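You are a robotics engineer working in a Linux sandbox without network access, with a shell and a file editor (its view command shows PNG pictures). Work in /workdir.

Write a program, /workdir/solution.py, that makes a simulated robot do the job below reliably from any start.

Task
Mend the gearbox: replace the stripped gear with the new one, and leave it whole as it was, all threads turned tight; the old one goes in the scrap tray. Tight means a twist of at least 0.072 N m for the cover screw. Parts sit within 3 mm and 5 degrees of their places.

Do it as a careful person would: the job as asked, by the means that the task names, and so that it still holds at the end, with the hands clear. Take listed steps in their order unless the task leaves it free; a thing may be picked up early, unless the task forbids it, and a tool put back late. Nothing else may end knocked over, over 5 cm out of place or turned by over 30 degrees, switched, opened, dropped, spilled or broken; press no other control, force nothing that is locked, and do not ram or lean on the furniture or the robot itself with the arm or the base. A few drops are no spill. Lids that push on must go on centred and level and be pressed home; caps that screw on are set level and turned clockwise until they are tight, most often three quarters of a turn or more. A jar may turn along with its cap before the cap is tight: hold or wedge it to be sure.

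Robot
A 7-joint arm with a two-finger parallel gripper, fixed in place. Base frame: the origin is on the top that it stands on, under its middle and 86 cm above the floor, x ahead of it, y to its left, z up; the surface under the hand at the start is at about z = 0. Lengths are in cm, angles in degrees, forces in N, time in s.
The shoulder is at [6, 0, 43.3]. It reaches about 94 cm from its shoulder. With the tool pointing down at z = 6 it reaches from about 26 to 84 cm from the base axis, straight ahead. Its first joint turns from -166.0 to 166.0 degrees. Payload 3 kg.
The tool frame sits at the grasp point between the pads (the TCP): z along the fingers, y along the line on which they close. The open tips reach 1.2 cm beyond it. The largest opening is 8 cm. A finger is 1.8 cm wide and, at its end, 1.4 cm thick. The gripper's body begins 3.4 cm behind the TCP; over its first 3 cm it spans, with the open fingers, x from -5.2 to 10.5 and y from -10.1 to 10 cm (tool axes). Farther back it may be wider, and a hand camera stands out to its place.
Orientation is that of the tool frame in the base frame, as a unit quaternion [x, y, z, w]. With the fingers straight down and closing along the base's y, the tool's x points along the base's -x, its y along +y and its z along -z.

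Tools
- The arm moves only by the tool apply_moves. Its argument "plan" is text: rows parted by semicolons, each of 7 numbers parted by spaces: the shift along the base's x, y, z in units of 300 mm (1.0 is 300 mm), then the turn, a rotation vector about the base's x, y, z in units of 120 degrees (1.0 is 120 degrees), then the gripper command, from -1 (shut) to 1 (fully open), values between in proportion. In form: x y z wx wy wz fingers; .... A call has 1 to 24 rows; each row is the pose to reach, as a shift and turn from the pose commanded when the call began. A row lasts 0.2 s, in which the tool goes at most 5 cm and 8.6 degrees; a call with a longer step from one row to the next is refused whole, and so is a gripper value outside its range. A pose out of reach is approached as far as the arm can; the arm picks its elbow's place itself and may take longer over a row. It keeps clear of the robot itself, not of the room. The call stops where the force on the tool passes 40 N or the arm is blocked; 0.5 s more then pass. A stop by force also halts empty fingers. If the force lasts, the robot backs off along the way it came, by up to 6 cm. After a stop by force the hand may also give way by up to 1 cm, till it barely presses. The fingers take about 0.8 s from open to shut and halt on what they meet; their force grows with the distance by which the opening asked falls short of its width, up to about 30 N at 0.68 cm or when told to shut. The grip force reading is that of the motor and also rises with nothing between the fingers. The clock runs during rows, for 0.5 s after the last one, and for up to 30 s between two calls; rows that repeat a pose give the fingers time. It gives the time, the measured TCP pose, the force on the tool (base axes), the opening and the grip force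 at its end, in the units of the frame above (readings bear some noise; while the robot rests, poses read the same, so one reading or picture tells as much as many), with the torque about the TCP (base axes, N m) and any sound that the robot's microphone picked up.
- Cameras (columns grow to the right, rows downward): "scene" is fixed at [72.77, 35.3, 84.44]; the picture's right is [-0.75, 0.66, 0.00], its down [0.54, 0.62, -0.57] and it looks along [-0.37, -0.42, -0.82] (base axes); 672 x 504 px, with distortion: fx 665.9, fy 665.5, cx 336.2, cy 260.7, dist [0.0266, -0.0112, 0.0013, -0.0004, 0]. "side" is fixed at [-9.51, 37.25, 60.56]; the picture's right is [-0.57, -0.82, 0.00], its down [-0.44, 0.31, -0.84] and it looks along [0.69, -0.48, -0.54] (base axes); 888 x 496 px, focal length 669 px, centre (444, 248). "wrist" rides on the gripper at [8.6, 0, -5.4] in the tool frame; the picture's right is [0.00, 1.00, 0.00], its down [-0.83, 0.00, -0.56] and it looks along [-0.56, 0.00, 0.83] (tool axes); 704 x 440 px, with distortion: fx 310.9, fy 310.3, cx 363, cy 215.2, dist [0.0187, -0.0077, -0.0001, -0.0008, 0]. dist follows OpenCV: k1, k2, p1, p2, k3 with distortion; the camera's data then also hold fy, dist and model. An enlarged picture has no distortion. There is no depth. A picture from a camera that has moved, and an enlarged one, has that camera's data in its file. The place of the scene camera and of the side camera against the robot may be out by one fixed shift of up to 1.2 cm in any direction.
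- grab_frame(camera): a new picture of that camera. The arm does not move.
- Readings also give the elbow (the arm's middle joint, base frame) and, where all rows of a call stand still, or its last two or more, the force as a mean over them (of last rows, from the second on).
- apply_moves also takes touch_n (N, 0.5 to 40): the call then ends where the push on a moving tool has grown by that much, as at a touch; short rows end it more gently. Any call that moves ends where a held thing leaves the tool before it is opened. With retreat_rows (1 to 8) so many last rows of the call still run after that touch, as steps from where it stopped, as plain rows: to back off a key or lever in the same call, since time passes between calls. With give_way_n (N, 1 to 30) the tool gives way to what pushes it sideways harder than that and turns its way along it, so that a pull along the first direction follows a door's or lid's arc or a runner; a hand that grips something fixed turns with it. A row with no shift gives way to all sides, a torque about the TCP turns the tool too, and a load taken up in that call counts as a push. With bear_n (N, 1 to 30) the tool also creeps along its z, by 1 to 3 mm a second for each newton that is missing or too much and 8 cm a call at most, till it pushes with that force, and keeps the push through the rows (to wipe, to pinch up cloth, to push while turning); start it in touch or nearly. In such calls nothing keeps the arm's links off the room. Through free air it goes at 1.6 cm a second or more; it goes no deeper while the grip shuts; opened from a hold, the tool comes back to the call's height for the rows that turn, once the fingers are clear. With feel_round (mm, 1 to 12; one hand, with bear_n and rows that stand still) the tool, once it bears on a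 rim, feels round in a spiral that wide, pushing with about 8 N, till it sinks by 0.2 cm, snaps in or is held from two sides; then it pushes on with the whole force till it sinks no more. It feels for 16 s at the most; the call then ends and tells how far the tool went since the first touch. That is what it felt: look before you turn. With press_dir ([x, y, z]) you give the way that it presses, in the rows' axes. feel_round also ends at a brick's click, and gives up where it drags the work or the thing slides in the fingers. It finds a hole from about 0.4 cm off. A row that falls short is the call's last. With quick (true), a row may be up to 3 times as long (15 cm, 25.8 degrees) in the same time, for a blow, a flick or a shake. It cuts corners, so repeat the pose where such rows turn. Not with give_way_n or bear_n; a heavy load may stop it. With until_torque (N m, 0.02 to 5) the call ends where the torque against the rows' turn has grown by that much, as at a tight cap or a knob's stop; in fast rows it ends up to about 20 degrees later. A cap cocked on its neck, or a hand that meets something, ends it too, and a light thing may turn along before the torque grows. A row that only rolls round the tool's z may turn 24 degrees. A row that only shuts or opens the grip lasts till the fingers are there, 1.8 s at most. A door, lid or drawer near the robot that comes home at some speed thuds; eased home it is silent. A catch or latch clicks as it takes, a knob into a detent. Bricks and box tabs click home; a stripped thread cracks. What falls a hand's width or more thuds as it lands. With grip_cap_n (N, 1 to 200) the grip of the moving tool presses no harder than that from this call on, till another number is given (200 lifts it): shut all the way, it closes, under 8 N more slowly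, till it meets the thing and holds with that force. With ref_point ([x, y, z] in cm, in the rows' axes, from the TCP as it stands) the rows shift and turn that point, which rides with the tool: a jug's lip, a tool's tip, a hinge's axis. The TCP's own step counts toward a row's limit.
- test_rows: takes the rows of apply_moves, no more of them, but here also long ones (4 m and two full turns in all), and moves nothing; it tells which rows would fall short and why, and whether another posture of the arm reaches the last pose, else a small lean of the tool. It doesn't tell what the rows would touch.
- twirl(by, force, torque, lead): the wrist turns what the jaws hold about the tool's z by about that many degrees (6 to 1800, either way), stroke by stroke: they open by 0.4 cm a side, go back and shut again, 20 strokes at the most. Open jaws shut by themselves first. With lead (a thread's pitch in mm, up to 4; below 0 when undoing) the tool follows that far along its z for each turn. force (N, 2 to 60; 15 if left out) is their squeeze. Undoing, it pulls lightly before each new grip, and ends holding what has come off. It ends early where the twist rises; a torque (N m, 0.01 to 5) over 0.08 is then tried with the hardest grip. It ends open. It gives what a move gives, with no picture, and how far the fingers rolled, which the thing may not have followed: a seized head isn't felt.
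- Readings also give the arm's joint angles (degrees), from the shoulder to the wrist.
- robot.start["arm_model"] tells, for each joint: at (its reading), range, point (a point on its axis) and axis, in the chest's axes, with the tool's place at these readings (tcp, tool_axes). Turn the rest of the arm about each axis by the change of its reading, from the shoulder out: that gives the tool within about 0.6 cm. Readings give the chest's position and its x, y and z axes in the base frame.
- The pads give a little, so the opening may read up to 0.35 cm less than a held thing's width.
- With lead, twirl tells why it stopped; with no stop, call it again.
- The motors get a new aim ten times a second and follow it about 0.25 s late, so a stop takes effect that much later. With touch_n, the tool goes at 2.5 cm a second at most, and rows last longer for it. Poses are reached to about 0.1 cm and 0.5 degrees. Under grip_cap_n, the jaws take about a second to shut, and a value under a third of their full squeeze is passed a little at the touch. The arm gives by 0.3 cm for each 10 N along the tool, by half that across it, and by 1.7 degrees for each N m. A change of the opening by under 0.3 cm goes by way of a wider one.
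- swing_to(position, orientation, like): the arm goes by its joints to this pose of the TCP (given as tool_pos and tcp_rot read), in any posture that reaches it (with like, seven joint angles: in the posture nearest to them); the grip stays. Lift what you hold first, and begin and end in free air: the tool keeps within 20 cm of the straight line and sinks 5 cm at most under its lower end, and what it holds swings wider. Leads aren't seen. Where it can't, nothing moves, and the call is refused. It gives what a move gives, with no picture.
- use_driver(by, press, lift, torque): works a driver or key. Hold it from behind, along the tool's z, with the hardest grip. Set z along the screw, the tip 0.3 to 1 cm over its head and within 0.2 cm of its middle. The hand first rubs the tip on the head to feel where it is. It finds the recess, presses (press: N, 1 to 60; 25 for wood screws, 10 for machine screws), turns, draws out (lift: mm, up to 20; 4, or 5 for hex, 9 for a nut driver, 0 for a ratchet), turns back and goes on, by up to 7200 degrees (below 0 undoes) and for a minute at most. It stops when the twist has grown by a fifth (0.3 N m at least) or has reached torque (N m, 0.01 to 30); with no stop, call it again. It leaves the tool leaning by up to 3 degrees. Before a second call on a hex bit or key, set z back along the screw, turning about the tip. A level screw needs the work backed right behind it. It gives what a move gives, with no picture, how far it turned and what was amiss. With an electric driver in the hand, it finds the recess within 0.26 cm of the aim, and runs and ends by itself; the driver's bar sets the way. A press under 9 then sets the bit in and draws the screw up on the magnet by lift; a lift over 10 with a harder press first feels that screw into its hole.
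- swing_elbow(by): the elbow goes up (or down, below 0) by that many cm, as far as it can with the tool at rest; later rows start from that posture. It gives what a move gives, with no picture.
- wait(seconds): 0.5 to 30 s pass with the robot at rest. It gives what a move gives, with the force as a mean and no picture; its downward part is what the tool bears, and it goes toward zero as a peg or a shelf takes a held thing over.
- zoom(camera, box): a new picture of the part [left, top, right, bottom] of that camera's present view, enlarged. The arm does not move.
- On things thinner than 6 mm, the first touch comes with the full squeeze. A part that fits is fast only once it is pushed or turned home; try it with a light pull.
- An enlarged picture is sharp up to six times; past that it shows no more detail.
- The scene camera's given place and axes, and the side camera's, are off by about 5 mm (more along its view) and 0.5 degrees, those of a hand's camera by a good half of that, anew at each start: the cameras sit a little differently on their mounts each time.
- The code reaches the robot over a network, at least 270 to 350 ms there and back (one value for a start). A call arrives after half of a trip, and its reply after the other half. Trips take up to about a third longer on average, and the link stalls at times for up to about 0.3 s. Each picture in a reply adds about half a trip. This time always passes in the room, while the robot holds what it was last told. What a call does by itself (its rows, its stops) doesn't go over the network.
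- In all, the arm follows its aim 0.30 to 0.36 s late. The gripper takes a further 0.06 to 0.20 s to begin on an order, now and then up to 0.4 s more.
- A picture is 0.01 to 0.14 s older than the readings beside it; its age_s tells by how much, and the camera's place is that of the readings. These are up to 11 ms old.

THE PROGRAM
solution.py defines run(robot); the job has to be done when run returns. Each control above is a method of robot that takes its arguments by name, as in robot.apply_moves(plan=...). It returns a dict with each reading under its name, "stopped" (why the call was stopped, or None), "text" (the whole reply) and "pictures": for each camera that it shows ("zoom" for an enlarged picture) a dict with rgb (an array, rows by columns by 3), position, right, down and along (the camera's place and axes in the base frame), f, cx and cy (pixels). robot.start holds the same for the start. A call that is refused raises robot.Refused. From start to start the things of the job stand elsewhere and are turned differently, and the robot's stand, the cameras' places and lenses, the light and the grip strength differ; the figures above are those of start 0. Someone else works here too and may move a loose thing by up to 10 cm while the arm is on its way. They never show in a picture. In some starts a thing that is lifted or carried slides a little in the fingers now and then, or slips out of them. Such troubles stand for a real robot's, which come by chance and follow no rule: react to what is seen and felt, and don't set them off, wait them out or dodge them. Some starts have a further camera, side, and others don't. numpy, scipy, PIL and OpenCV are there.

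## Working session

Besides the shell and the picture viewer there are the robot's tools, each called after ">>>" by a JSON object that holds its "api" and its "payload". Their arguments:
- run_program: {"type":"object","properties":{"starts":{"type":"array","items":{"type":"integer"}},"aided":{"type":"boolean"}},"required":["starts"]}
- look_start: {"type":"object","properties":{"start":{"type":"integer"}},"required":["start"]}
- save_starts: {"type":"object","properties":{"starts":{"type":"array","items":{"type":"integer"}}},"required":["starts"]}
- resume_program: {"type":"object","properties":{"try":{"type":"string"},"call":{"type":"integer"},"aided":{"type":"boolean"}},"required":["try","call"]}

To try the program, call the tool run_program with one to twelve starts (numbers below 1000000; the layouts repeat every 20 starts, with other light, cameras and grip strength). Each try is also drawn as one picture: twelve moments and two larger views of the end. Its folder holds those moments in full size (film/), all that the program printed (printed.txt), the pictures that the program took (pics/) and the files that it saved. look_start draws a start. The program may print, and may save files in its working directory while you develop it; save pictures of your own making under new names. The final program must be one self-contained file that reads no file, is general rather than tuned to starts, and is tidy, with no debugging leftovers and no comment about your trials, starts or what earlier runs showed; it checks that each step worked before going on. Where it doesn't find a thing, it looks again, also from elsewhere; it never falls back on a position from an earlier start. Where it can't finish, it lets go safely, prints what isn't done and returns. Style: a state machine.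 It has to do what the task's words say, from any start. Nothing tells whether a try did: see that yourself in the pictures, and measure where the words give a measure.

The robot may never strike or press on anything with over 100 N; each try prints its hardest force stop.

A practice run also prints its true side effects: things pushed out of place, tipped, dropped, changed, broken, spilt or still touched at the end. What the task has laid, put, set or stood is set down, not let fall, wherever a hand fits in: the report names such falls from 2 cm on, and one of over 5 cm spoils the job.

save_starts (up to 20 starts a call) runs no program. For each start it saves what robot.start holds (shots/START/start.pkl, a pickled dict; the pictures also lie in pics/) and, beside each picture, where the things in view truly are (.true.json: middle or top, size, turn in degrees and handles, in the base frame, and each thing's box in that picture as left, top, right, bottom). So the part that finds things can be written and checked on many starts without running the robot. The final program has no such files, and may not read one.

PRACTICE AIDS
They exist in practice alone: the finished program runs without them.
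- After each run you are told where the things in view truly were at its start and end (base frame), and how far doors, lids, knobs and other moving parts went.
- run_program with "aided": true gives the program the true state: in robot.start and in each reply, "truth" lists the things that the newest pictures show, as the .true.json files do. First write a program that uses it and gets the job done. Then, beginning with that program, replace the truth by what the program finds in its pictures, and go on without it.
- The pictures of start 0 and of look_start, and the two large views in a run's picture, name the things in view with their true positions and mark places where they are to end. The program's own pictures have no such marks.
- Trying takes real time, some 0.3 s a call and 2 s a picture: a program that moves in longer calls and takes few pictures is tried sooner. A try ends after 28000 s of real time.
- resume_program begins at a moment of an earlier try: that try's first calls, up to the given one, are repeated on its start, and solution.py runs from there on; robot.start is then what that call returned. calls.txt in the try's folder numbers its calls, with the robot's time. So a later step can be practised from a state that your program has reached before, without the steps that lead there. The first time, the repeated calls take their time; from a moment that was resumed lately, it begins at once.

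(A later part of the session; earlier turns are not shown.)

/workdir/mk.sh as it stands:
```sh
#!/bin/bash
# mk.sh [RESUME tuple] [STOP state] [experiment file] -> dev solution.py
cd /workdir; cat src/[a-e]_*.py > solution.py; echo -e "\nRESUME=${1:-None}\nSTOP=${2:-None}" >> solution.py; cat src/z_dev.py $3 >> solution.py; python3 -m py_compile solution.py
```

>>> {"api": "run_program", "payload": {"starts": [1000,1001,1002,1003,1004,1005,1006,1007,1008,1009,1010,1011]}}

```text
start 1000: the program ran to its end; ended at 1048 s after 511 calls; force stops 0; side effects: none; picture: runs/034_start1000/film.png
truly, at the start (base frame, cm): black gear middle [53.7, -4.9, 6.4], turned 180.0 degrees; new gear middle [69.9, -0.4, 1.5], turned 180.0 degrees; brass output gear middle [47.8, -4.9, 8.4], turned 180.0 degrees; gearbox cover middle [50.9, -4.9, 8.9], turned 180.0 degrees; cover screw middle [58.2, -4.9, 8.2], turned -180.0 degrees; cover screw middle [43.6, -4.9, 8.2], turned -180.0 degrees; stripped gear middle [50.9, -4.9, 6.7], turned 180.0 degrees; scrap tray top [25.4, -10.6, 0.4], turned -172.0 degrees; cross screwdriver middle [24.6, -0.7, 1.5], turned 175.0 degrees; scrap tray middle [25.4, -10.6, 1.3], turned -172.0 degrees
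truly, at the end (base frame, cm): black gear middle [53.7, -4.9, 6.4], turned 180.0 degrees; new gear middle [50.9, -4.9, 6.7], turned 180.0 degrees; brass output gear middle [47.8, -4.9, 8.4], turned 180.0 degrees; gearbox cover middle [50.9, -4.9, 8.9], turned 180.0 degrees; cover screw middle [58.2, -4.9, 8.2], turned 180.0 degrees; cover screw middle [43.6, -4.9, 8.2], turned 179.0 degrees; stripped gear middle [27.4, -11.3, 1.5], turned 91.0 degrees; scrap tray top [25.4, -10.6, 0.4], turned -172.0 degrees; leaflet middle [46.0, -32.2, 13.3], turned -171.0 degrees; cross screwdriver middle [24.6, -0.7, 1.5], turned 175.0 degrees; scrap tray middle [25.4, -10.6, 1.3], turned -172.0 degrees
The gearbox is mended.

start 1001: the program ran to its end; ended at 1009 s after 502 calls; force stops 0; side effects: none; picture: runs/034_start1001/film.png
truly, at the start (base frame, cm): black gear middle [53.7, -4.9, 6.4], turned 180.0 degrees; new gear middle [69.9, -0.4, 1.5], turned 180.0 degrees; brass output gear middle [47.8, -4.9, 8.4], turned 180.0 degrees; gearbox cover middle [50.9, -4.9, 8.9], turned 180.0 degrees; cover screw middle [58.2, -4.9, 8.2], turned 180.0 degrees; cover screw middle [43.6, -4.9, 8.2], turned 180.0 degrees; stripped gear middle [50.9, -4.9, 6.7], turned 180.0 degrees; scrap tray top [26.8, -8.7, 0.4], turned 172.0 degrees; leaflet middle [44.1, -34.7, 13.3], turned 163.0 degrees; scrap tray middle [26.8, -8.7, 1.3], turned 172.0 degrees; cross screwdriver middle [24.8, 4.7, 1.5], turned 164.0 degrees
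truly, at the end (base frame, cm): black gear middle [53.7, -4.9, 6.4], turned 180.0 degrees; new gear middle [50.9, -4.9, 6.7], turned 179.0 degrees; brass output gear middle [47.8, -4.9, 8.4], turned 180.0 degrees; gearbox cover middle [50.9, -4.9, 8.9], turned -180.0 degrees; cover screw middle [58.2, -4.9, 8.2], turned -173.0 degrees; cover screw middle [43.6, -4.9, 8.2], turned -168.0 degrees; stripped gear middle [28.9, -8.6, 1.5], turned 113.0 degrees; scrap tray top [26.8, -8.7, 0.4], turned 172.0 degrees; leaflet middle [44.1, -34.7, 13.3], turned 163.0 degrees; scrap tray middle [26.8, -8.7, 1.3], turned 172.0 degrees; cross screwdriver middle [24.8, 4.7, 1.5], turned 164.0 degrees
The gearbox is mended.

start 1002: the program ran to its end; ended at 1455 s after 692 calls; force stops 0; side effects: none; picture: runs/034_start1002/film.png
truly, at the start (base frame, cm): black gear middle [53.7, -4.9, 6.4], turned 180.0 degrees; new gear middle [69.9, -0.4, 1.5], turned 180.0 degrees; brass output gear middle [47.8, -4.9, 8.4], turned 180.0 degrees; gearbox cover middle [50.9, -4.9, 8.9], turned 180.0 degrees; cover screw middle [58.2, -4.9, 8.2], turned 180.0 degrees; cover screw middle [43.6, -4.9, 8.2], turned 180.0 degrees; stripped gear middle [50.9, -4.9, 6.7], turned 180.0 degrees; scrap tray top [30.8, -13.6, 0.4], turned 171.0 degrees; cross screwdriver middle [29.2, 0.2, 1.5], turned -163.0 degrees
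truly, at the end (base frame, cm): black gear middle [53.7, -4.9, 6.4], turned 180.0 degrees; new gear middle [50.9, -4.9, 6.7], turned 171.0 degrees; brass output gear middle [47.8, -4.9, 8.4], turned -114.0 degrees; gearbox cover middle [50.9, -4.9, 8.9], turned -179.0 degrees; cover screw middle [58.2, -4.9, 8.2], turned -173.0 degrees; cover screw middle [43.6, -4.9, 8.2], turned -170.0 degrees; stripped gear middle [28.5, -12.9, 1.5], turned 87.0 degrees; scrap tray top [30.8, -13.6, 0.4], turned 171.0 degrees; leaflet middle [46.7, -32.3, 13.3], turned 178.0 degrees; cross screwdriver middle [29.2, 0.2, 1.5], turned -163.0 degrees; scrap tray middle [30.8, -13.6, 1.3], turned 171.0 degrees
Trouble: a move was stopped (stopped in row 1: the held thing left the tool; the commanded pose is now the measured one).
Trouble: a move was stopped (stopped in row 1: the held thing left the tool; the commanded pose is now the measured one).
Trouble: a move was stopped (stopped in row 11: the held thing left the tool; the commanded pose is now the measured one).
The gearbox is mended.

start 1003: the program ran to its end; ended at 993 s after 501 calls; force stops 0; side effects: none; picture: runs/034_start1003/film.png
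truly, at the start (base frame, cm): black gear middle [48.7, -4.9, 6.4], turned 180.0 degrees; new gear middle [64.9, -0.4, 1.5], turned 180.0 degrees; brass output gear middle [42.8, -4.9, 8.4], turned 180.0 degrees; gearbox cover middle [45.9, -4.9, 8.9], turned 180.0 degrees; cover screw middle [53.2, -4.9, 8.2], turned 180.0 degrees; cover screw middle [38.6, -4.9, 8.2], turned 180.0 degrees; stripped gear middle [45.9, -4.9, 6.7], turned 180.0 degrees; scrap tray top [26.0, -7.8, 0.4], turned -180.0 degrees; leaflet middle [56.2, -30.4, 13.3], turned 177.0 degrees; scrap tray middle [26.0, -7.8, 1.3], turned -180.0 degrees
truly, at the end (base frame, cm): black gear middle [48.7, -4.9, 6.4], turned 180.0 degrees; new gear middle [45.9, -4.9, 6.7], turned 178.0 degrees; brass output gear middle [42.8, -4.9, 8.4], turned 179.0 degrees; gearbox cover middle [45.9, -5.0, 8.9], turned -180.0 degrees; cover screw middle [53.2, -4.9, 8.2], turned -175.0 degrees; cover screw middle [38.6, -4.9, 8.2], turned -175.0 degrees; stripped gear middle [28.1, -9.0, 1.5], turned 73.0 degrees; scrap tray top [26.0, -7.8, 0.4], turned -180.0 degrees; leaflet middle [56.2, -30.4, 13.3], turned 177.0 degrees; scrap tray middle [26.0, -7.8, 1.3], turned -180.0 degrees; cross screwdriver middle [22.9, 2.7, 1.5], turned 170.0 degrees
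The gearbox is mended.

start 1004: the program ran to its end; ended at 1162 s after 561 calls; force stops 0; side effects: none; picture: runs/034_start1004/film.png
truly, at the start (base frame, cm): black gear middle [53.7, -4.9, 6.4], turned 180.0 degrees; new gear middle [69.9, -0.4, 1.5], turned 180.0 degrees; brass output gear middle [47.8, -4.9, 8.4], turned 180.0 degrees; gearbox cover middle [50.9, -4.9, 8.9], turned 180.0 degrees; cover screw middle [58.2, -4.9, 8.2], turned 180.0 degrees; cover screw middle [43.6, -4.9, 8.2], turned 180.0 degrees; stripped gear middle [50.9, -4.9, 6.7], turned 180.0 degrees; scrap tray top [29.9, -8.4, 0.4], turned 168.0 degrees; cross screwdriver middle [23.2, 3.7, 1.5], turned -176.0 degrees; scrap tray middle [29.9, -8.4, 1.3], turned 168.0 degrees
truly, at the end (base frame, cm): black gear middle [53.7, -4.9, 6.4], turned 180.0 degrees; new gear middle [50.9, -4.9, 6.7], turned 179.0 degrees; brass output gear middle [47.8, -4.9, 8.4], turned -166.0 degrees; gearbox cover middle [50.9, -4.9, 8.9], turned 180.0 degrees; cover screw middle [58.2, -4.9, 8.2], turned -161.0 degrees; cover screw middle [43.6, -4.9, 8.2], turned 179.0 degrees; stripped gear middle [30.0, -8.3, 1.5], turned 83.0 degrees; scrap tray top [29.9, -8.4, 0.4], turned 168.0 degrees; leaflet middle [45.2, -36.6, 13.3], turned -172.0 degrees; scrap tray middle [29.9, -8.4, 1.3], turned 168.0 degrees
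The gearbox is mended.

start 1005: the program ran to its end; ended at 1014 s after 509 calls; force stops 0; side effects: none; picture: runs/034_start1005/film.png
truly, at the start (base frame, cm): black gear middle [38.7, -4.9, 6.4], turned 180.0 degrees; new gear middle [54.9, -0.4, 1.5], turned 180.0 degrees; brass output gear middle [32.8, -4.9, 8.4], turned 180.0 degrees; gearbox cover middle [35.9, -4.9, 8.9], turned 180.0 degrees; cover screw middle [43.2, -4.9, 8.2], turned 180.0 degrees; cover screw middle [28.6, -4.9, 8.2], turned 180.0 degrees; stripped gear middle [35.9, -4.9, 6.7], turned 180.0 degrees; scrap tray top [23.4, -13.8, 0.4], turned 160.0 degrees; cross screwdriver middle [23.1, 2.6, 1.5], turned -147.0 degrees
truly, at the end (base frame, cm): black gear middle [38.7, -4.9, 6.4], turned 180.0 degrees; new gear middle [35.9, -4.9, 6.7], turned 179.0 degrees; brass output gear middle [32.8, -4.9, 8.4], turned 180.0 degrees; gearbox cover middle [35.9, -4.9, 8.9], turned 179.0 degrees; cover screw middle [43.2, -4.9, 8.2], turned -169.0 degrees; cover screw middle [28.6, -4.9, 8.2], turned -170.0 degrees; stripped gear middle [23.5, -14.2, 1.5], turned 103.0 degrees; scrap tray top [23.4, -13.8, 0.4], turned 160.0 degrees; cross screwdriver middle [23.1, 2.6, 1.5], turned -147.0 degrees; leaflet middle [37.1, -34.9, 13.3], turned 177.0 degrees; scrap tray middle [23.4, -13.8, 1.3], turned 160.0 degrees
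The gearbox is mended.

start 1006: the program ran to its end; ended at 987 s after 496 calls; force stops 0; side effects: none; picture: runs/034_start1006/film.png
truly, at the start (base frame, cm): black gear middle [48.7, -4.9, 6.4], turned 180.0 degrees; new gear middle [64.9, -0.4, 1.5], turned 180.0 degrees; brass output gear middle [42.8, -4.9, 8.4], turned 180.0 degrees; gearbox cover middle [45.9, -4.9, 8.9], turned 180.0 degrees; cover screw middle [53.2, -4.9, 8.2], turned 180.0 degrees; cover screw middle [38.6, -4.9, 8.2], turned 180.0 degrees; stripped gear middle [45.9, -4.9, 6.7], turned 180.0 degrees; scrap tray top [24.5, -10.9, 0.4], turned 180.0 degrees; leaflet middle [38.9, -27.8, 13.3], turned -178.0 degrees; cross screwdriver middle [22.8, 1.6, 1.5], turned -154.0 degrees; scrap tray middle [24.5, -10.9, 1.3], turned 180.0 degrees
truly, at the end (base frame, cm): black gear middle [48.7, -4.9, 6.4], turned 180.0 degrees; new gear middle [45.9, -4.9, 6.7], turned 172.0 degrees; brass output gear middle [42.8, -4.9, 8.4], turned -179.0 degrees; gearbox cover middle [45.9, -4.9, 8.9], turned -180.0 degrees; cover screw middle [53.2, -4.9, 8.2], turned 177.0 degrees; cover screw middle [38.6, -4.9, 8.2], turned -178.0 degrees; stripped gear middle [26.4, -11.3, 1.5], turned 99.0 degrees; scrap tray top [24.5, -10.9, 0.4], turned 180.0 degrees; leaflet middle [38.9, -27.8, 13.3], turned -178.0 degrees; scrap tray middle [24.5, -10.9, 1.3], turned 180.0 degrees; cross screwdriver middle [22.8, 1.6, 1.5], turned -154.0 degrees
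The gearbox is mended.

start 1007: the program ran to its end; ended at 1067 s after 558 calls; force stops 0; side effects: none; picture: runs/034_start1007/film.png
truly, at the start (base frame, cm): black gear middle [4.9, 58.7, 6.4], turned -90.0 degrees; new gear middle [0.4, 74.9, 1.5], turned -90.0 degrees; brass output gear middle [4.9, 52.8, 8.4], turned -90.0 degrees; gearbox cover middle [4.9, 55.9, 8.9], turned -90.0 degrees; cover screw middle [4.9, 63.2, 8.2], turned -90.0 degrees; cover screw middle [4.9, 48.6, 8.2], turned -90.0 degrees; stripped gear middle [4.9, 55.9, 6.7], turned -90.0 degrees; scrap tray top [8.0, 32.1, 0.4], turned -90.0 degrees; black tool tray middle [32.5, 11.6, 3.0], turned -90.0 degrees; orange desoldering pump middle [33.5, 6.6, 1.5], turned -82.0 degrees; leaflet middle [28.7, 51.9, 13.3], turned -92.0 degrees; scrap tray middle [8.0, 32.1, 1.3], turned -90.0 degrees
truly, at the end (base frame, cm): black gear middle [4.9, 58.7, 6.4], turned -90.0 degrees; new gear middle [4.9, 55.9, 6.7], turned -90.0 degrees; brass output gear middle [4.9, 52.8, 8.4], turned -92.0 degrees; gearbox cover middle [4.9, 55.9, 8.9], turned -90.0 degrees; cover screw middle [4.9, 63.2, 8.2], turned -79.0 degrees; cover screw middle [4.9, 48.6, 8.2], turned -79.0 degrees; stripped gear middle [7.8, 32.1, 1.5], turned -170.0 degrees; scrap tray top [8.0, 32.1, 0.4], turned -90.0 degrees; leaflet middle [28.7, 51.9, 13.3], turned -92.0 degrees; cross screwdriver middle [-6.9, 34.7, 1.5], turned -113.0 degrees; scrap tray middle [8.0, 32.1, 1.3], turned -90.0 degrees
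Trouble: a screw does not get tight.
The gearbox is mended.

start 1008: the program ran to its end; ended at 1042 s after 518 calls; force stops 1, the hardest at 40 N; side effects: none; picture: runs/034_start1008/film.png
truly, at the start (base frame, cm): black gear middle [38.7, -4.9, 6.4], turned 180.0 degrees; new gear middle [54.9, -0.4, 1.5], turned 180.0 degrees; brass output gear middle [32.8, -4.9, 8.4], turned 180.0 degrees; gearbox cover middle [35.9, -4.9, 8.9], turned 180.0 degrees; cover screw middle [43.2, -4.9, 8.2], turned 180.0 degrees; cover screw middle [28.6, -4.9, 8.2], turned 180.0 degrees; stripped gear middle [35.9, -4.9, 6.7], turned 180.0 degrees; scrap tray top [21.0, -13.0, 0.4], turned 103.0 degrees; leaflet middle [39.7, -34.7, 13.3], turned -171.0 degrees; scrap tray middle [21.0, -13.0, 1.3], turned 103.0 degrees; cross screwdriver middle [24.3, 4.6, 1.5], turned 160.0 degrees; black wall adapter middle [50.0, -55.3, 17.0], turned 180.0 degrees
truly, at the end (base frame, cm): black gear middle [38.7, -4.9, 6.4], turned 180.0 degrees; new gear middle [35.9, -4.9, 6.7], turned 172.0 degrees; brass output gear middle [32.8, -4.9, 8.4], turned -180.0 degrees; gearbox cover middle [35.9, -4.9, 8.9], turned -180.0 degrees; cover screw middle [43.2, -4.9, 8.2], turned -175.0 degrees; cover screw middle [28.6, -4.9, 8.2], turned -170.0 degrees; stripped gear middle [21.5, -15.6, 1.5], turned 90.0 degrees; scrap tray top [21.0, -13.0, 0.4], turned 103.0 degrees; cross screwdriver middle [24.3, 4.6, 1.5], turned 160.0 degrees; leaflet middle [39.7, -34.7, 13.3], turned -171.0 degrees; scrap tray middle [21.0, -13.0, 1.3], turned 103.0 degrees
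The gearbox is mended.

start 1009: the program ran to its end; ended at 1092 s after 540 calls; force stops 0; side effects: none; picture: runs/034_start1009/film.png
truly, at the start (base frame, cm): black gear middle [4.9, 58.7, 6.4], turned -90.0 degrees; new gear middle [0.4, 74.9, 1.5], turned -90.0 degrees; brass output gear middle [4.9, 52.8, 8.4], turned -90.0 degrees; gearbox cover middle [4.9, 55.9, 8.9], turned -90.0 degrees; cover screw middle [4.9, 63.2, 8.2], turned -90.0 degrees; cover screw middle [4.9, 48.6, 8.2], turned -90.0 degrees; stripped gear middle [4.9, 55.9, 6.7], turned -90.0 degrees; scrap tray top [9.5, 36.4, 0.4], turned -72.0 degrees; leaflet middle [29.0, 61.6, 13.3], turned -95.0 degrees; scrap tray middle [9.5, 36.4, 1.3], turned -72.0 degrees; cross screwdriver middle [-10.4, 42.1, 1.5], turned -87.0 degrees
truly, at the end (base frame, cm): black gear middle [4.9, 58.7, 6.4], turned -90.0 degrees; new gear middle [4.9, 55.9, 6.7], turned -90.0 degrees; brass output gear middle [4.9, 52.8, 8.4], turned -89.0 degrees; gearbox cover middle [4.9, 55.9, 8.9], turned -90.0 degrees; cover screw middle [4.9, 63.2, 8.2], turned -95.0 degrees; cover screw middle [4.9, 48.6, 8.2], turned -80.0 degrees; stripped gear middle [9.9, 34.1, 1.5], turned -176.0 degrees; scrap tray top [9.5, 36.4, 0.4], turned -72.0 degrees; leaflet middle [29.0, 61.6, 13.3], turned -95.0 degrees; cross screwdriver middle [-10.4, 42.1, 1.5], turned -87.0 degrees; scrap tray middle [9.5, 36.4, 1.3], turned -72.0 degrees
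The gearbox is mended.

start 1010: the program ran to its end; ended at 1050 s after 519 calls; force stops 0; side effects: none; picture: runs/034_start1010/film.png
truly, at the start (base frame, cm): black gear middle [4.9, 58.7, 6.4], turned -90.0 degrees; new gear middle [0.4, 74.9, 1.5], turned -90.0 degrees; brass output gear middle [4.9, 52.8, 8.4], turned -90.0 degrees; gearbox cover middle [4.9, 55.9, 8.9], turned -90.0 degrees; cover screw middle [4.9, 63.2, 8.2], turned -90.0 degrees; cover screw middle [4.9, 48.6, 8.2], turned -90.0 degrees; stripped gear middle [4.9, 55.9, 6.7], turned -90.0 degrees; scrap tray top [9.7, 30.3, 0.4], turned -59.0 degrees; cross screwdriver middle [-7.0, 30.0, 1.5], turned -66.0 degrees; scrap tray middle [9.7, 30.3, 1.3], turned -59.0 degrees
truly, at the end (base frame, cm): black gear middle [4.9, 58.7, 6.4], turned -90.0 degrees; new gear middle [4.9, 55.9, 6.7], turned -90.0 degrees; brass output gear middle [4.9, 52.8, 8.4], turned -90.0 degrees; gearbox cover middle [4.9, 55.9, 8.9], turned -90.0 degrees; cover screw middle [4.9, 63.2, 8.2], turned -81.0 degrees; cover screw middle [4.9, 48.6, 8.2], turned -81.0 degrees; stripped gear middle [9.0, 32.0, 1.5], turned 174.0 degrees; scrap tray top [9.7, 30.3, 0.4], turned -59.0 degrees; leaflet middle [36.4, 52.0, 13.3], turned -104.0 degrees; scrap tray middle [9.7, 30.3, 1.3], turned -59.0 degrees
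The gearbox is mended.

start 1011: the program ran to its end; ended at 1056 s after 517 calls; force stops 0; side effects: none; picture: runs/034_start1011/film.png
truly, at the start (base frame, cm): black gear middle [53.7, -4.9, 6.4], turned 180.0 degrees; new gear middle [69.9, -0.4, 1.5], turned 180.0 degrees; brass output gear middle [47.8, -4.9, 8.4], turned 180.0 degrees; gearbox cover middle [50.9, -4.9, 8.9], turned 180.0 degrees; cover screw middle [58.2, -4.9, 8.2], turned 180.0 degrees; cover screw middle [43.6, -4.9, 8.2], turned 180.0 degrees; stripped gear middle [50.9, -4.9, 6.7], turned 180.0 degrees; scrap tray top [32.1, -7.4, 0.4], turned -161.0 degrees; cross screwdriver middle [40.5, 5.2, 1.5], turned -180.0 degrees; scrap tray middle [32.1, -7.4, 1.3], turned -161.0 degrees; leaflet middle [50.9, -32.3, 13.3], turned -168.0 degrees
truly, at the end (base frame, cm): black gear middle [53.7, -4.9, 6.4], turned 180.0 degrees; new gear middle [50.9, -4.9, 6.7], turned 177.0 degrees; brass output gear middle [47.8, -4.9, 8.4], turned 180.0 degrees; gearbox cover middle [50.9, -4.9, 8.9], turned -180.0 degrees; cover screw middle [58.2, -4.9, 8.2], turned -169.0 degrees; cover screw middle [43.6, -4.9, 8.2], turned -168.0 degrees; stripped gear middle [29.6, -7.6, 1.5], turned 71.0 degrees; scrap tray top [32.1, -7.4, 0.4], turned -161.0 degrees; cross screwdriver middle [40.5, 5.2, 1.5], turned -180.0 degrees; leaflet middle [50.9, -32.3, 13.3], turned -168.0 degrees; scrap tray middle [32.1, -7.4, 1.3], turned -161.0 degrees
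The gearbox is mended.
```

```bash
cd /workdir; cp solution.py clean_v6.py; for d in runs/027* runs/028*; do echo -n "$d: "; grep PROBE $d/log.txt | sed 's/PROBE //' | tr '\n' ' '; echo; done
```

```text
runs/027_start0: 
runs/027_start1: seated [-25] plain [-17] topcheck [-13] top [-8] seated [-21] plain [-20] topcheck [-13] top [-7] 
runs/027_start14: seated [-23] plain [-19] topcheck [-14] top [-8] seated [-21] plain [-21] topcheck [-15] top [-6] 
runs/027_start30: 
runs/027_start35: seated [-13] plain [-13] topcheck [-6] top [0] seated [-15] plain [-14] topcheck [-6] top [-1] 
runs/027_start5: seated [-17] plain [-13] topcheck [-8] top [-2] seated [-24] plain [-16] topcheck [-9] top [-5] 
runs/028_start0: seated [-20] plain [-5] topcheck [-4] top [-1] seated [-24] plain [-14] topcheck [-14] top [-10] 
runs/028_start14: seated [-16] plain [-11] topcheck [-9] top [-1] seated [-22] plain [-18] topcheck [-14] top [-4] 
runs/028_start22: seated [-36] plain [-11] topcheck [-10] top [-7] seated [-22] plain [-11] topcheck [-11] top [-8] 
runs/028_start23: seated [-28] plain [-17] topcheck [-17] top [-14] seated [-19] plain [-11] topcheck [-11] top [-9] 
runs/028_start30: seated [-27] plain [-21] topcheck [-20] top [-17] seated [-16] plain [-13] topcheck [-11] top [-4] 
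runs/028_start33: seated [-32] plain [2] topcheck [3] top [5] seated [-26] plain [-10] topcheck [-10] top [-8] 
runs/028_start8: seated [-24] plain [-8] topcheck [-8] top [-7] seated [-42] plain [-12] topcheck [-12] top [-10] 
runs/028_start9: seated [-41] plain [-19] topcheck [-17] top [-12] seated [-22] plain [-14] topcheck [-14] top [-7] 
```

```bash
cd /workdir && head -c 1500 runs/034_start1007/calls.txt; echo; tail -45 runs/034_start1004/calls.txt | cut -c1-260
```

```text
1 7.3 s apply_moves
2 11.8 s apply_moves
3 17.7 s swing_to
4 21.0 s apply_moves
5 21.2 s zoom
6 26.9 s apply_moves
7 27.2 s zoom
8 30.7 s apply_moves
9 31.0 s zoom
10 33.3 s apply_moves
11 35.2 s apply_moves
12 37.1 s apply_moves
13 39.4 s apply_moves
14 40.7 s apply_moves
15 42.0 s apply_moves
16 43.2 s apply_moves
17 45.0 s apply_moves
18 46.2 s apply_moves
19 47.5 s apply_moves
20 49.2 s apply_moves
21 52.1 s apply_moves
22 53.6 s apply_moves
23 54.9 s apply_moves
24 58.0 s apply_moves
25 59.3 s apply_moves
26 60.6 s apply_moves
27 61.9 s apply_moves
28 63.4 s apply_moves
29 66.3 s apply_moves
30 67.8 s apply_moves
31 69.0 s apply_moves
32 71.9 s apply_moves
33 73.2 s apply_moves
34 74.5 s apply_moves
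35 76.0 s apply_moves
36 79.0 s apply_moves
37 80.4 s apply_moves
38 81.7 s apply_moves
39 84.8 s apply_moves
40 86.1 s apply_moves
41 87.4 s apply_moves
42 88.9 s apply_moves
43 91.8 s apply_moves
44 93.3 s apply_moves
45 94.6 s apply_moves
46 97.5 s apply_moves
47 98.8 s apply_moves
48 100.1 s apply_moves
49 101.6 s apply_moves
50 104.5 s apply_moves
51 106.4 s apply_moves
52 107.7 s apply_moves
53 110.8 s apply_moves
54 112.1 s apply_moves
55 113.4 s apply_moves
56 114.9 s apply_moves
57 117.7 s apply_moves
58 119.2 s apply_moves
59 120.5 s apply_moves
60 123.7 s apply_moves
61 125.0 s apply_moves
62 126.3 s apply_moves
63 127.6 s apply_moves
64 128.9 s apply_moves
65 130.6 s apply_moves
66 133.5 s apply_moves
67 134.9 s apply_moves
68 136.3 s apply_moves
69 139.3 s apply_
517 1082.8 s apply_moves
518 1086.0 s apply_moves
519 1087.4 s apply_moves
520 1088.7 s apply_moves
521 1090.3 s apply_moves
522 1093.3 s apply_moves
523 1095.2 s apply_moves
524 1096.6 s apply_moves
525 1099.6 s apply_moves
526 1101.0 s apply_moves
527 1102.3 s apply_moves
528 1103.9 s apply_moves
529 1106.8 s apply_moves
530 1108.2 s apply_moves
531 1109.6 s apply_moves
532 1112.2 s apply_moves
533 1113.7 s apply_moves
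534 1115.2 s apply_moves
535 1116.6 s apply_moves
536 1119.7 s apply_moves
537 1121.3 s apply_moves
538 1122.7 s apply_moves
539 1124.0 s apply_moves
540 1125.4 s apply_moves
541 1126.8 s apply_moves
542 1128.2 s apply_moves
543 1129.7 s apply_moves
544 1131.3 s apply_moves
545 1132.9 s apply_moves
546 1134.2 s apply_moves
547 1135.6 s apply_moves
548 1137.2 s apply_moves
549 1138.6 s apply_moves
550 1140.0 s apply_moves
551 1141.3 s apply_moves
552 1142.7 s apply_moves
553 1145.8 s apply_moves
554 1148.4 s apply_moves
555 1149.5 s apply_moves
556 1151.4 s apply_moves
557 1153.0 s apply_moves
558 1154.3 s apply_moves
559 1156.7 s apply_moves
560 1159.3 s apply_moves
561 1161.5 s apply_moves
```

```bash
cd /workdir && for d in runs/027_start{1,14,35,5} runs/028*; do echo -n "$d: "; grep "'bear_n': 30" $d/log.txt | sed -E 's/.*F \[[^,]*, [^,]*, ([^]]*)\] T ([-0-9.]+) w [0-9.]+ ([0-9.]+).*/\1,\2/' | tr '\n' ' '; echo; done; grep -B12 -A3 "PROBE top \[" runs/028_start30/log.txt | grep -v truth | cut -c1-220 | head -40
```

```text
runs/027_start1: 29.1,-0.01 1.3,0.11 29.7,0.10 28.1,0.02 2.1,0.02 30.4,0.09 
runs/027_start14: 31.5,0.02 2.3,0.01 28.4,0.05 28.6,0.01 1.4,0.02 32.4,0.11 
runs/027_start35: 29.4,0.04 1.7,0.10 29.6,0.10 30.1,0.00 2.0,0.12 28.3,0.06 
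runs/027_start5: 28.6,0.00 2.1,0.01 29.2,0.05 30.1,0.02 -1.0,0.05 27.8,0.06 
runs/028_start0: 28.1,0.02 0.9,0.00 30.0,0.11 28.3,-0.01 2.0,0.03 30.5,0.02 
runs/028_start14: 29.1,-0.01 2.4,0.06 30.2,0.08 28.9,-0.02 0.7,0.03 31.0,0.03 
runs/028_start22: 27.0,0.00 1.0,0.00 29.4,0.11 27.2,0.03 1.6,0.00 31.4,0.04 
runs/028_start23: 29.0,-0.02 1.4,0.03 28.6,0.01 28.1,0.00 0.5,0.01 29.2,0.01 
runs/028_start30: 30.0,0.02 1.2,-0.01 30.4,0.10 27.8,-0.02 2.1,0.09 28.9,0.13 
runs/028_start33: 28.4,0.04 1.2,0.06 28.6,0.09 27.3,0.01 3.0,-0.05 31.5,0.04 
runs/028_start8: 30.1,0.00 2.4,0.02 29.5,0.06 28.4,-0.03 1.2,0.01 28.6,0.08 
runs/028_start9: 31.5,0.01 0.1,0.01 31.4,0.14 31.0,0.03 0.9,0.11 30.6,0.06 
  434 882.7 apply  [ 7.29  0.09 11.05] y128 j7 -120 el-5 F [0.7, 0.4, 0.4] T 0.00 w 0.00 23.80  
  435 884.2 apply  [ 7.35  0.   11.04] y128 j7 -120 el-5 F [0.5, -0.2, 0.4] T 0.00 w 0.00 23.30  
  436 887.1 apply {'touch_n': 3} [ 7.37 -0.1  10.22] y128 j7 -120 el-6 F [0.6, 0.3, 0.7] T 0.06 w 0.00 23.10 stopped in row 11: the force on the tool changed by as much as was asked 
  437 889.7 apply {'bear_n': 30} [ 7.42 -0.09 10.21] y128 j7 -120 el-6 F [2.0, -14.0, 30.0] T 0.02 w 0.00 23.70  
  438 890.9 apply {'bear_n': 30, 'until_torque': 0.08} [ 7.46 -0.09 10.22] y124 j7 -116 el-6 F [-0.6, -1.0, 1.2] T -0.01 w 0.00 23.90 stopped in row 2: the torque grew by the amount asked 
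  439 zoom {'camera': 'wrist'}
PROBE topcheck [-20]
  440 893.1 apply {'bear_n': 30} [ 7.49 -0.51 10.2 ] y59 j7 -61 el2 F [6.3, -14.1, 30.4] T 0.10 w 0.00 24.00  
  441 894.7 apply  [ 7.49 -0.22 12.08] y59 j7 -60 el2 F [-0.4, 1.4, -0.5] T 0.01 w 0.00 23.40  
  442 zoom {'camera': 'wrist'}
PROBE top [-17]
== tighten the near screw call 442
  443 896.6 apply  [ 7.48 -0.22 12.46] y59 j7 -60 el2 F [0.0, 0.4, -0.2] T 0.02 w 0.00 23.70  
  444 899.5 apply  [-7.22  0.28 12.76] y-0 j7 -13 el6 F [0.2, 0.7, -0.1] T -0.01 w 0.00 23.60  
--
  553 1098.7 apply  [-7.21 -0.04 11.02] y128 j7 -117 el-3 F [-0.4, 0.6, 0.3] T -0.01 w 0.01 22.80  
  554 1100.1 apply  [-7.28  0.04 11.02] y128 j7 -117 el-3 F [-0.7, 0.1, -0.6] T -0.03 w 0.01 23.10  
  555 1103.3 apply {'touch_n': 3} [-7.35  0.1  10.23] y128 j7 -117 el-3 F [-0.5, 0.2, 0.2] T -0.01 w 0.01 23.20 stopped in row 12: the force on the tool changed by as much as was asked 
  556 1106.0 apply {'bear_n': 30} [-7.3   0.1  10.21] y128 j7 -116 el-3 F [-1.4, -7.6, 27.8] T -0.02 w 0.01 22.80  
  557 1107.2 apply {'bear_n': 30, 'until_torque': 0.08} [-7.26  0.04 10.23] y118 j7 -108 el-3 F [0.5, -1.3, 2.1] T 0.09 w 0.01 22.90 stopped in row 2: the torque grew by the amount asked 
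  558 zoom {'camera': 'wrist'}
PROBE topcheck [-11]
  559 1109.5 apply {'bear_n': 30} [-7.09 -0.26 10.22] y54 j7 -58 el2 F [7.8, -9.2, 28.9] T 0.13 w 0.01 23.20  
  560 1111.1 apply  [-7.21  0.03 12.36] y54 j7 -57 el2 F [-0.9, -0.2, -0.8] T -0.02 w 0.01 23.10  
  561 zoom {'camera': 'wrist'}
PROBE top [-4]
  562 1113.0 apply  [-7.23  0.02 13.72] y54 j7 -57 el2 F [-0.7, -0.3, 0.4] T -0.01 w 0.01 23.20  
  563 1115.9 apply  [ 9.97  0.35 13.73] y-0 j7 -11 el11 F [-0.7, 0.8, -0.4] T -0.01 w 0.01 23.30  
  564 1118.5 apply  [ 9.94  0.35 27.72] y-0 j7 -7 el10 F [0.3, 0.3, -0.2] T 0.00 w 0.01 22.20  
```

View /workdir/runs/034_start1002/film.png

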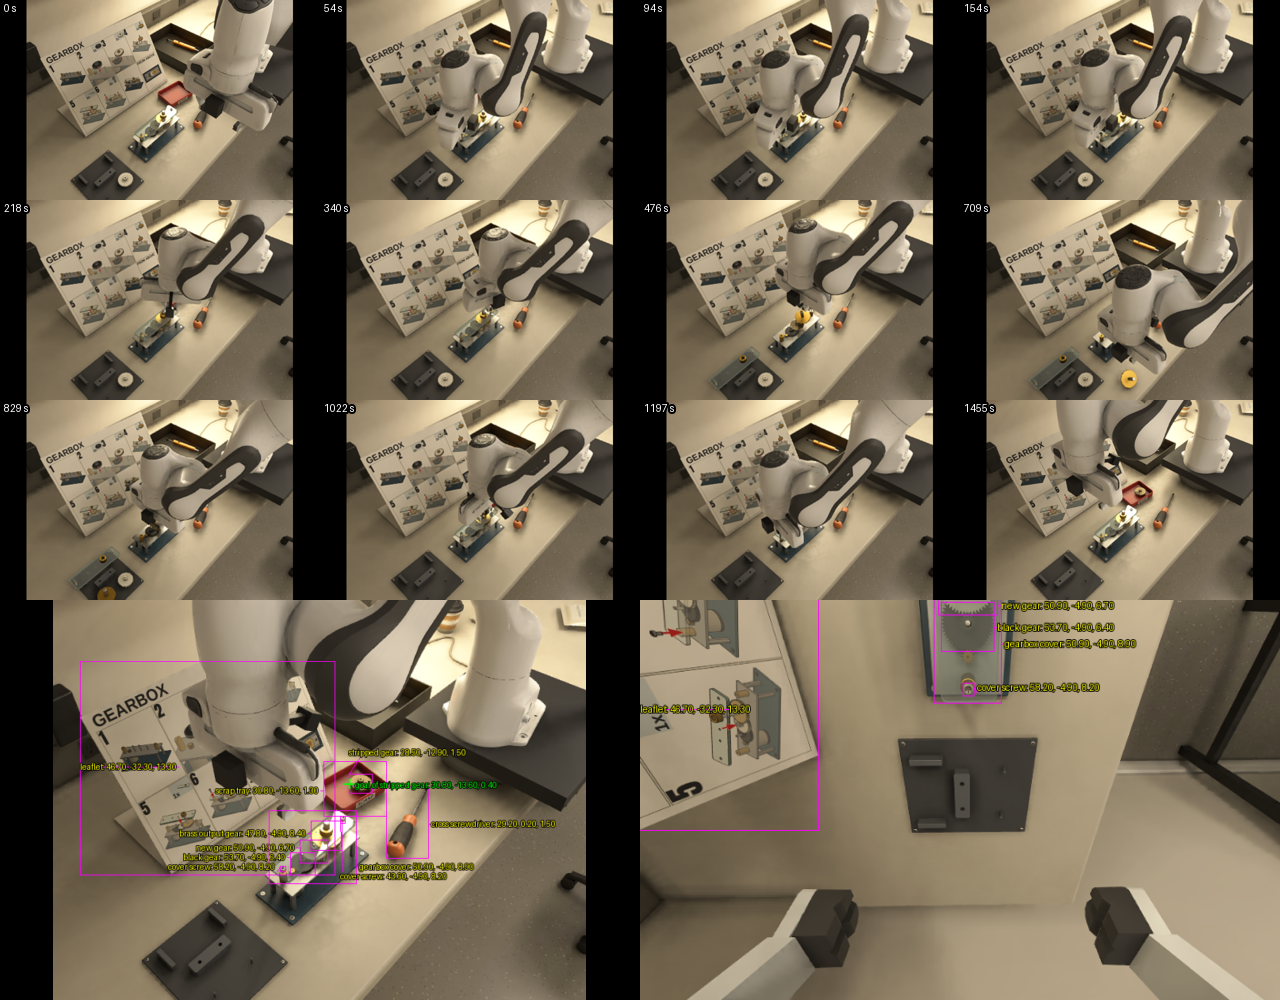

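```bash
cd /workdir && ls runs/034_start1004/ runs/034_start1004/pics runs/034_start1004/film runs/034_start1003/pics | tr '\n' ' '; cat mont.py
```

```text
runs/034_start1003/pics: 000_scene.json 000_scene.png 000_side.json 000_side.png 000_wrist.json 000_wrist.png 007_zoom.json 007_zoom.png 010_zoom.json 010_zoom.png 012_zoom.json 012_zoom.png 218_zoom.json 218_zoom.png 258_zoom.json 258_zoom.png 270_zoom.json 270_zoom.png 272_zoom.json 272_zoom.png 274_zoom.json 274_zoom.png 296_zoom.json 296_zoom.png 319_zoom.json 319_zoom.png 332_zoom.json 332_zoom.png  runs/034_start1004/: calls.txt film film.png pics printed.txt solution.py  runs/034_start1004/film: 00_0s.png 01_41s.png 02_91s.png 03_129s.png 04_182s.png 05_256s.png 06_394s.png 07_574s.png 08_708s.png 09_832s.png 10_1029s.png 11_1162s.png  runs/034_start1004/pics: 000_scene.json 000_scene.png 000_side.json 000_side.png 000_wrist.json 000_wrist.png 007_zoom.json 007_zoom.png 010_zoom.json 010_zoom.png 012_zoom.json 012_zoom.png 221_zoom.json 221_zoom.png 299_zoom.json 299_zoom.png 311_zoom.json 311_zoom.png 313_zoom.json 313_zoom.png 315_zoom.json 315_zoom.png 342_zoom.json 342_zoom.png 367_zoom.json 367_zoom.png 380_zoom.json 380_zoom.png import sys,cv2,numpy as np
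def mont(files,out,cols=3,w=672,h=None):
    ims=[cv2.imread(f) if isinstance(f,str) else f for f in files]
    if h is None: h=int(max(im.shape[0]*w/im.shape[1] for im in ims))
    o=[]
    for f,im in zip(files,ims):
        s=min(w/im.shape[1],h/im.shape[0]); im=cv2.resize(im,None,fx=s,fy=s,interpolation=cv2.INTER_AREA if s<1 else cv2.INTER_CUBIC)
        t=np.zeros((h,w,3),np.uint8); t[:im.shape[0],:im.shape[1]]=im[:h,:w]
        if isinstance(f,str): cv2.putText(t,'/'.join(f.split('/')[-3::2])[-32:],(3,14),0,0.45,(0,255,0),1)
        o.append(t)
    while len(o)%cols: o.append(o[0]*0)
    cv2.imwrite(out,np.vstack([np.hstack(o[i:i+cols]) for i in range(0,len(o),cols)]))
if __name__=='__main__':
    mont(sys.argv[3:],'/workdir/view/m.png',int(sys.argv[1]),int(sys.argv[2]))
```

```bash
cd /workdir && ./mk.sh
```

```text
(no output)
```

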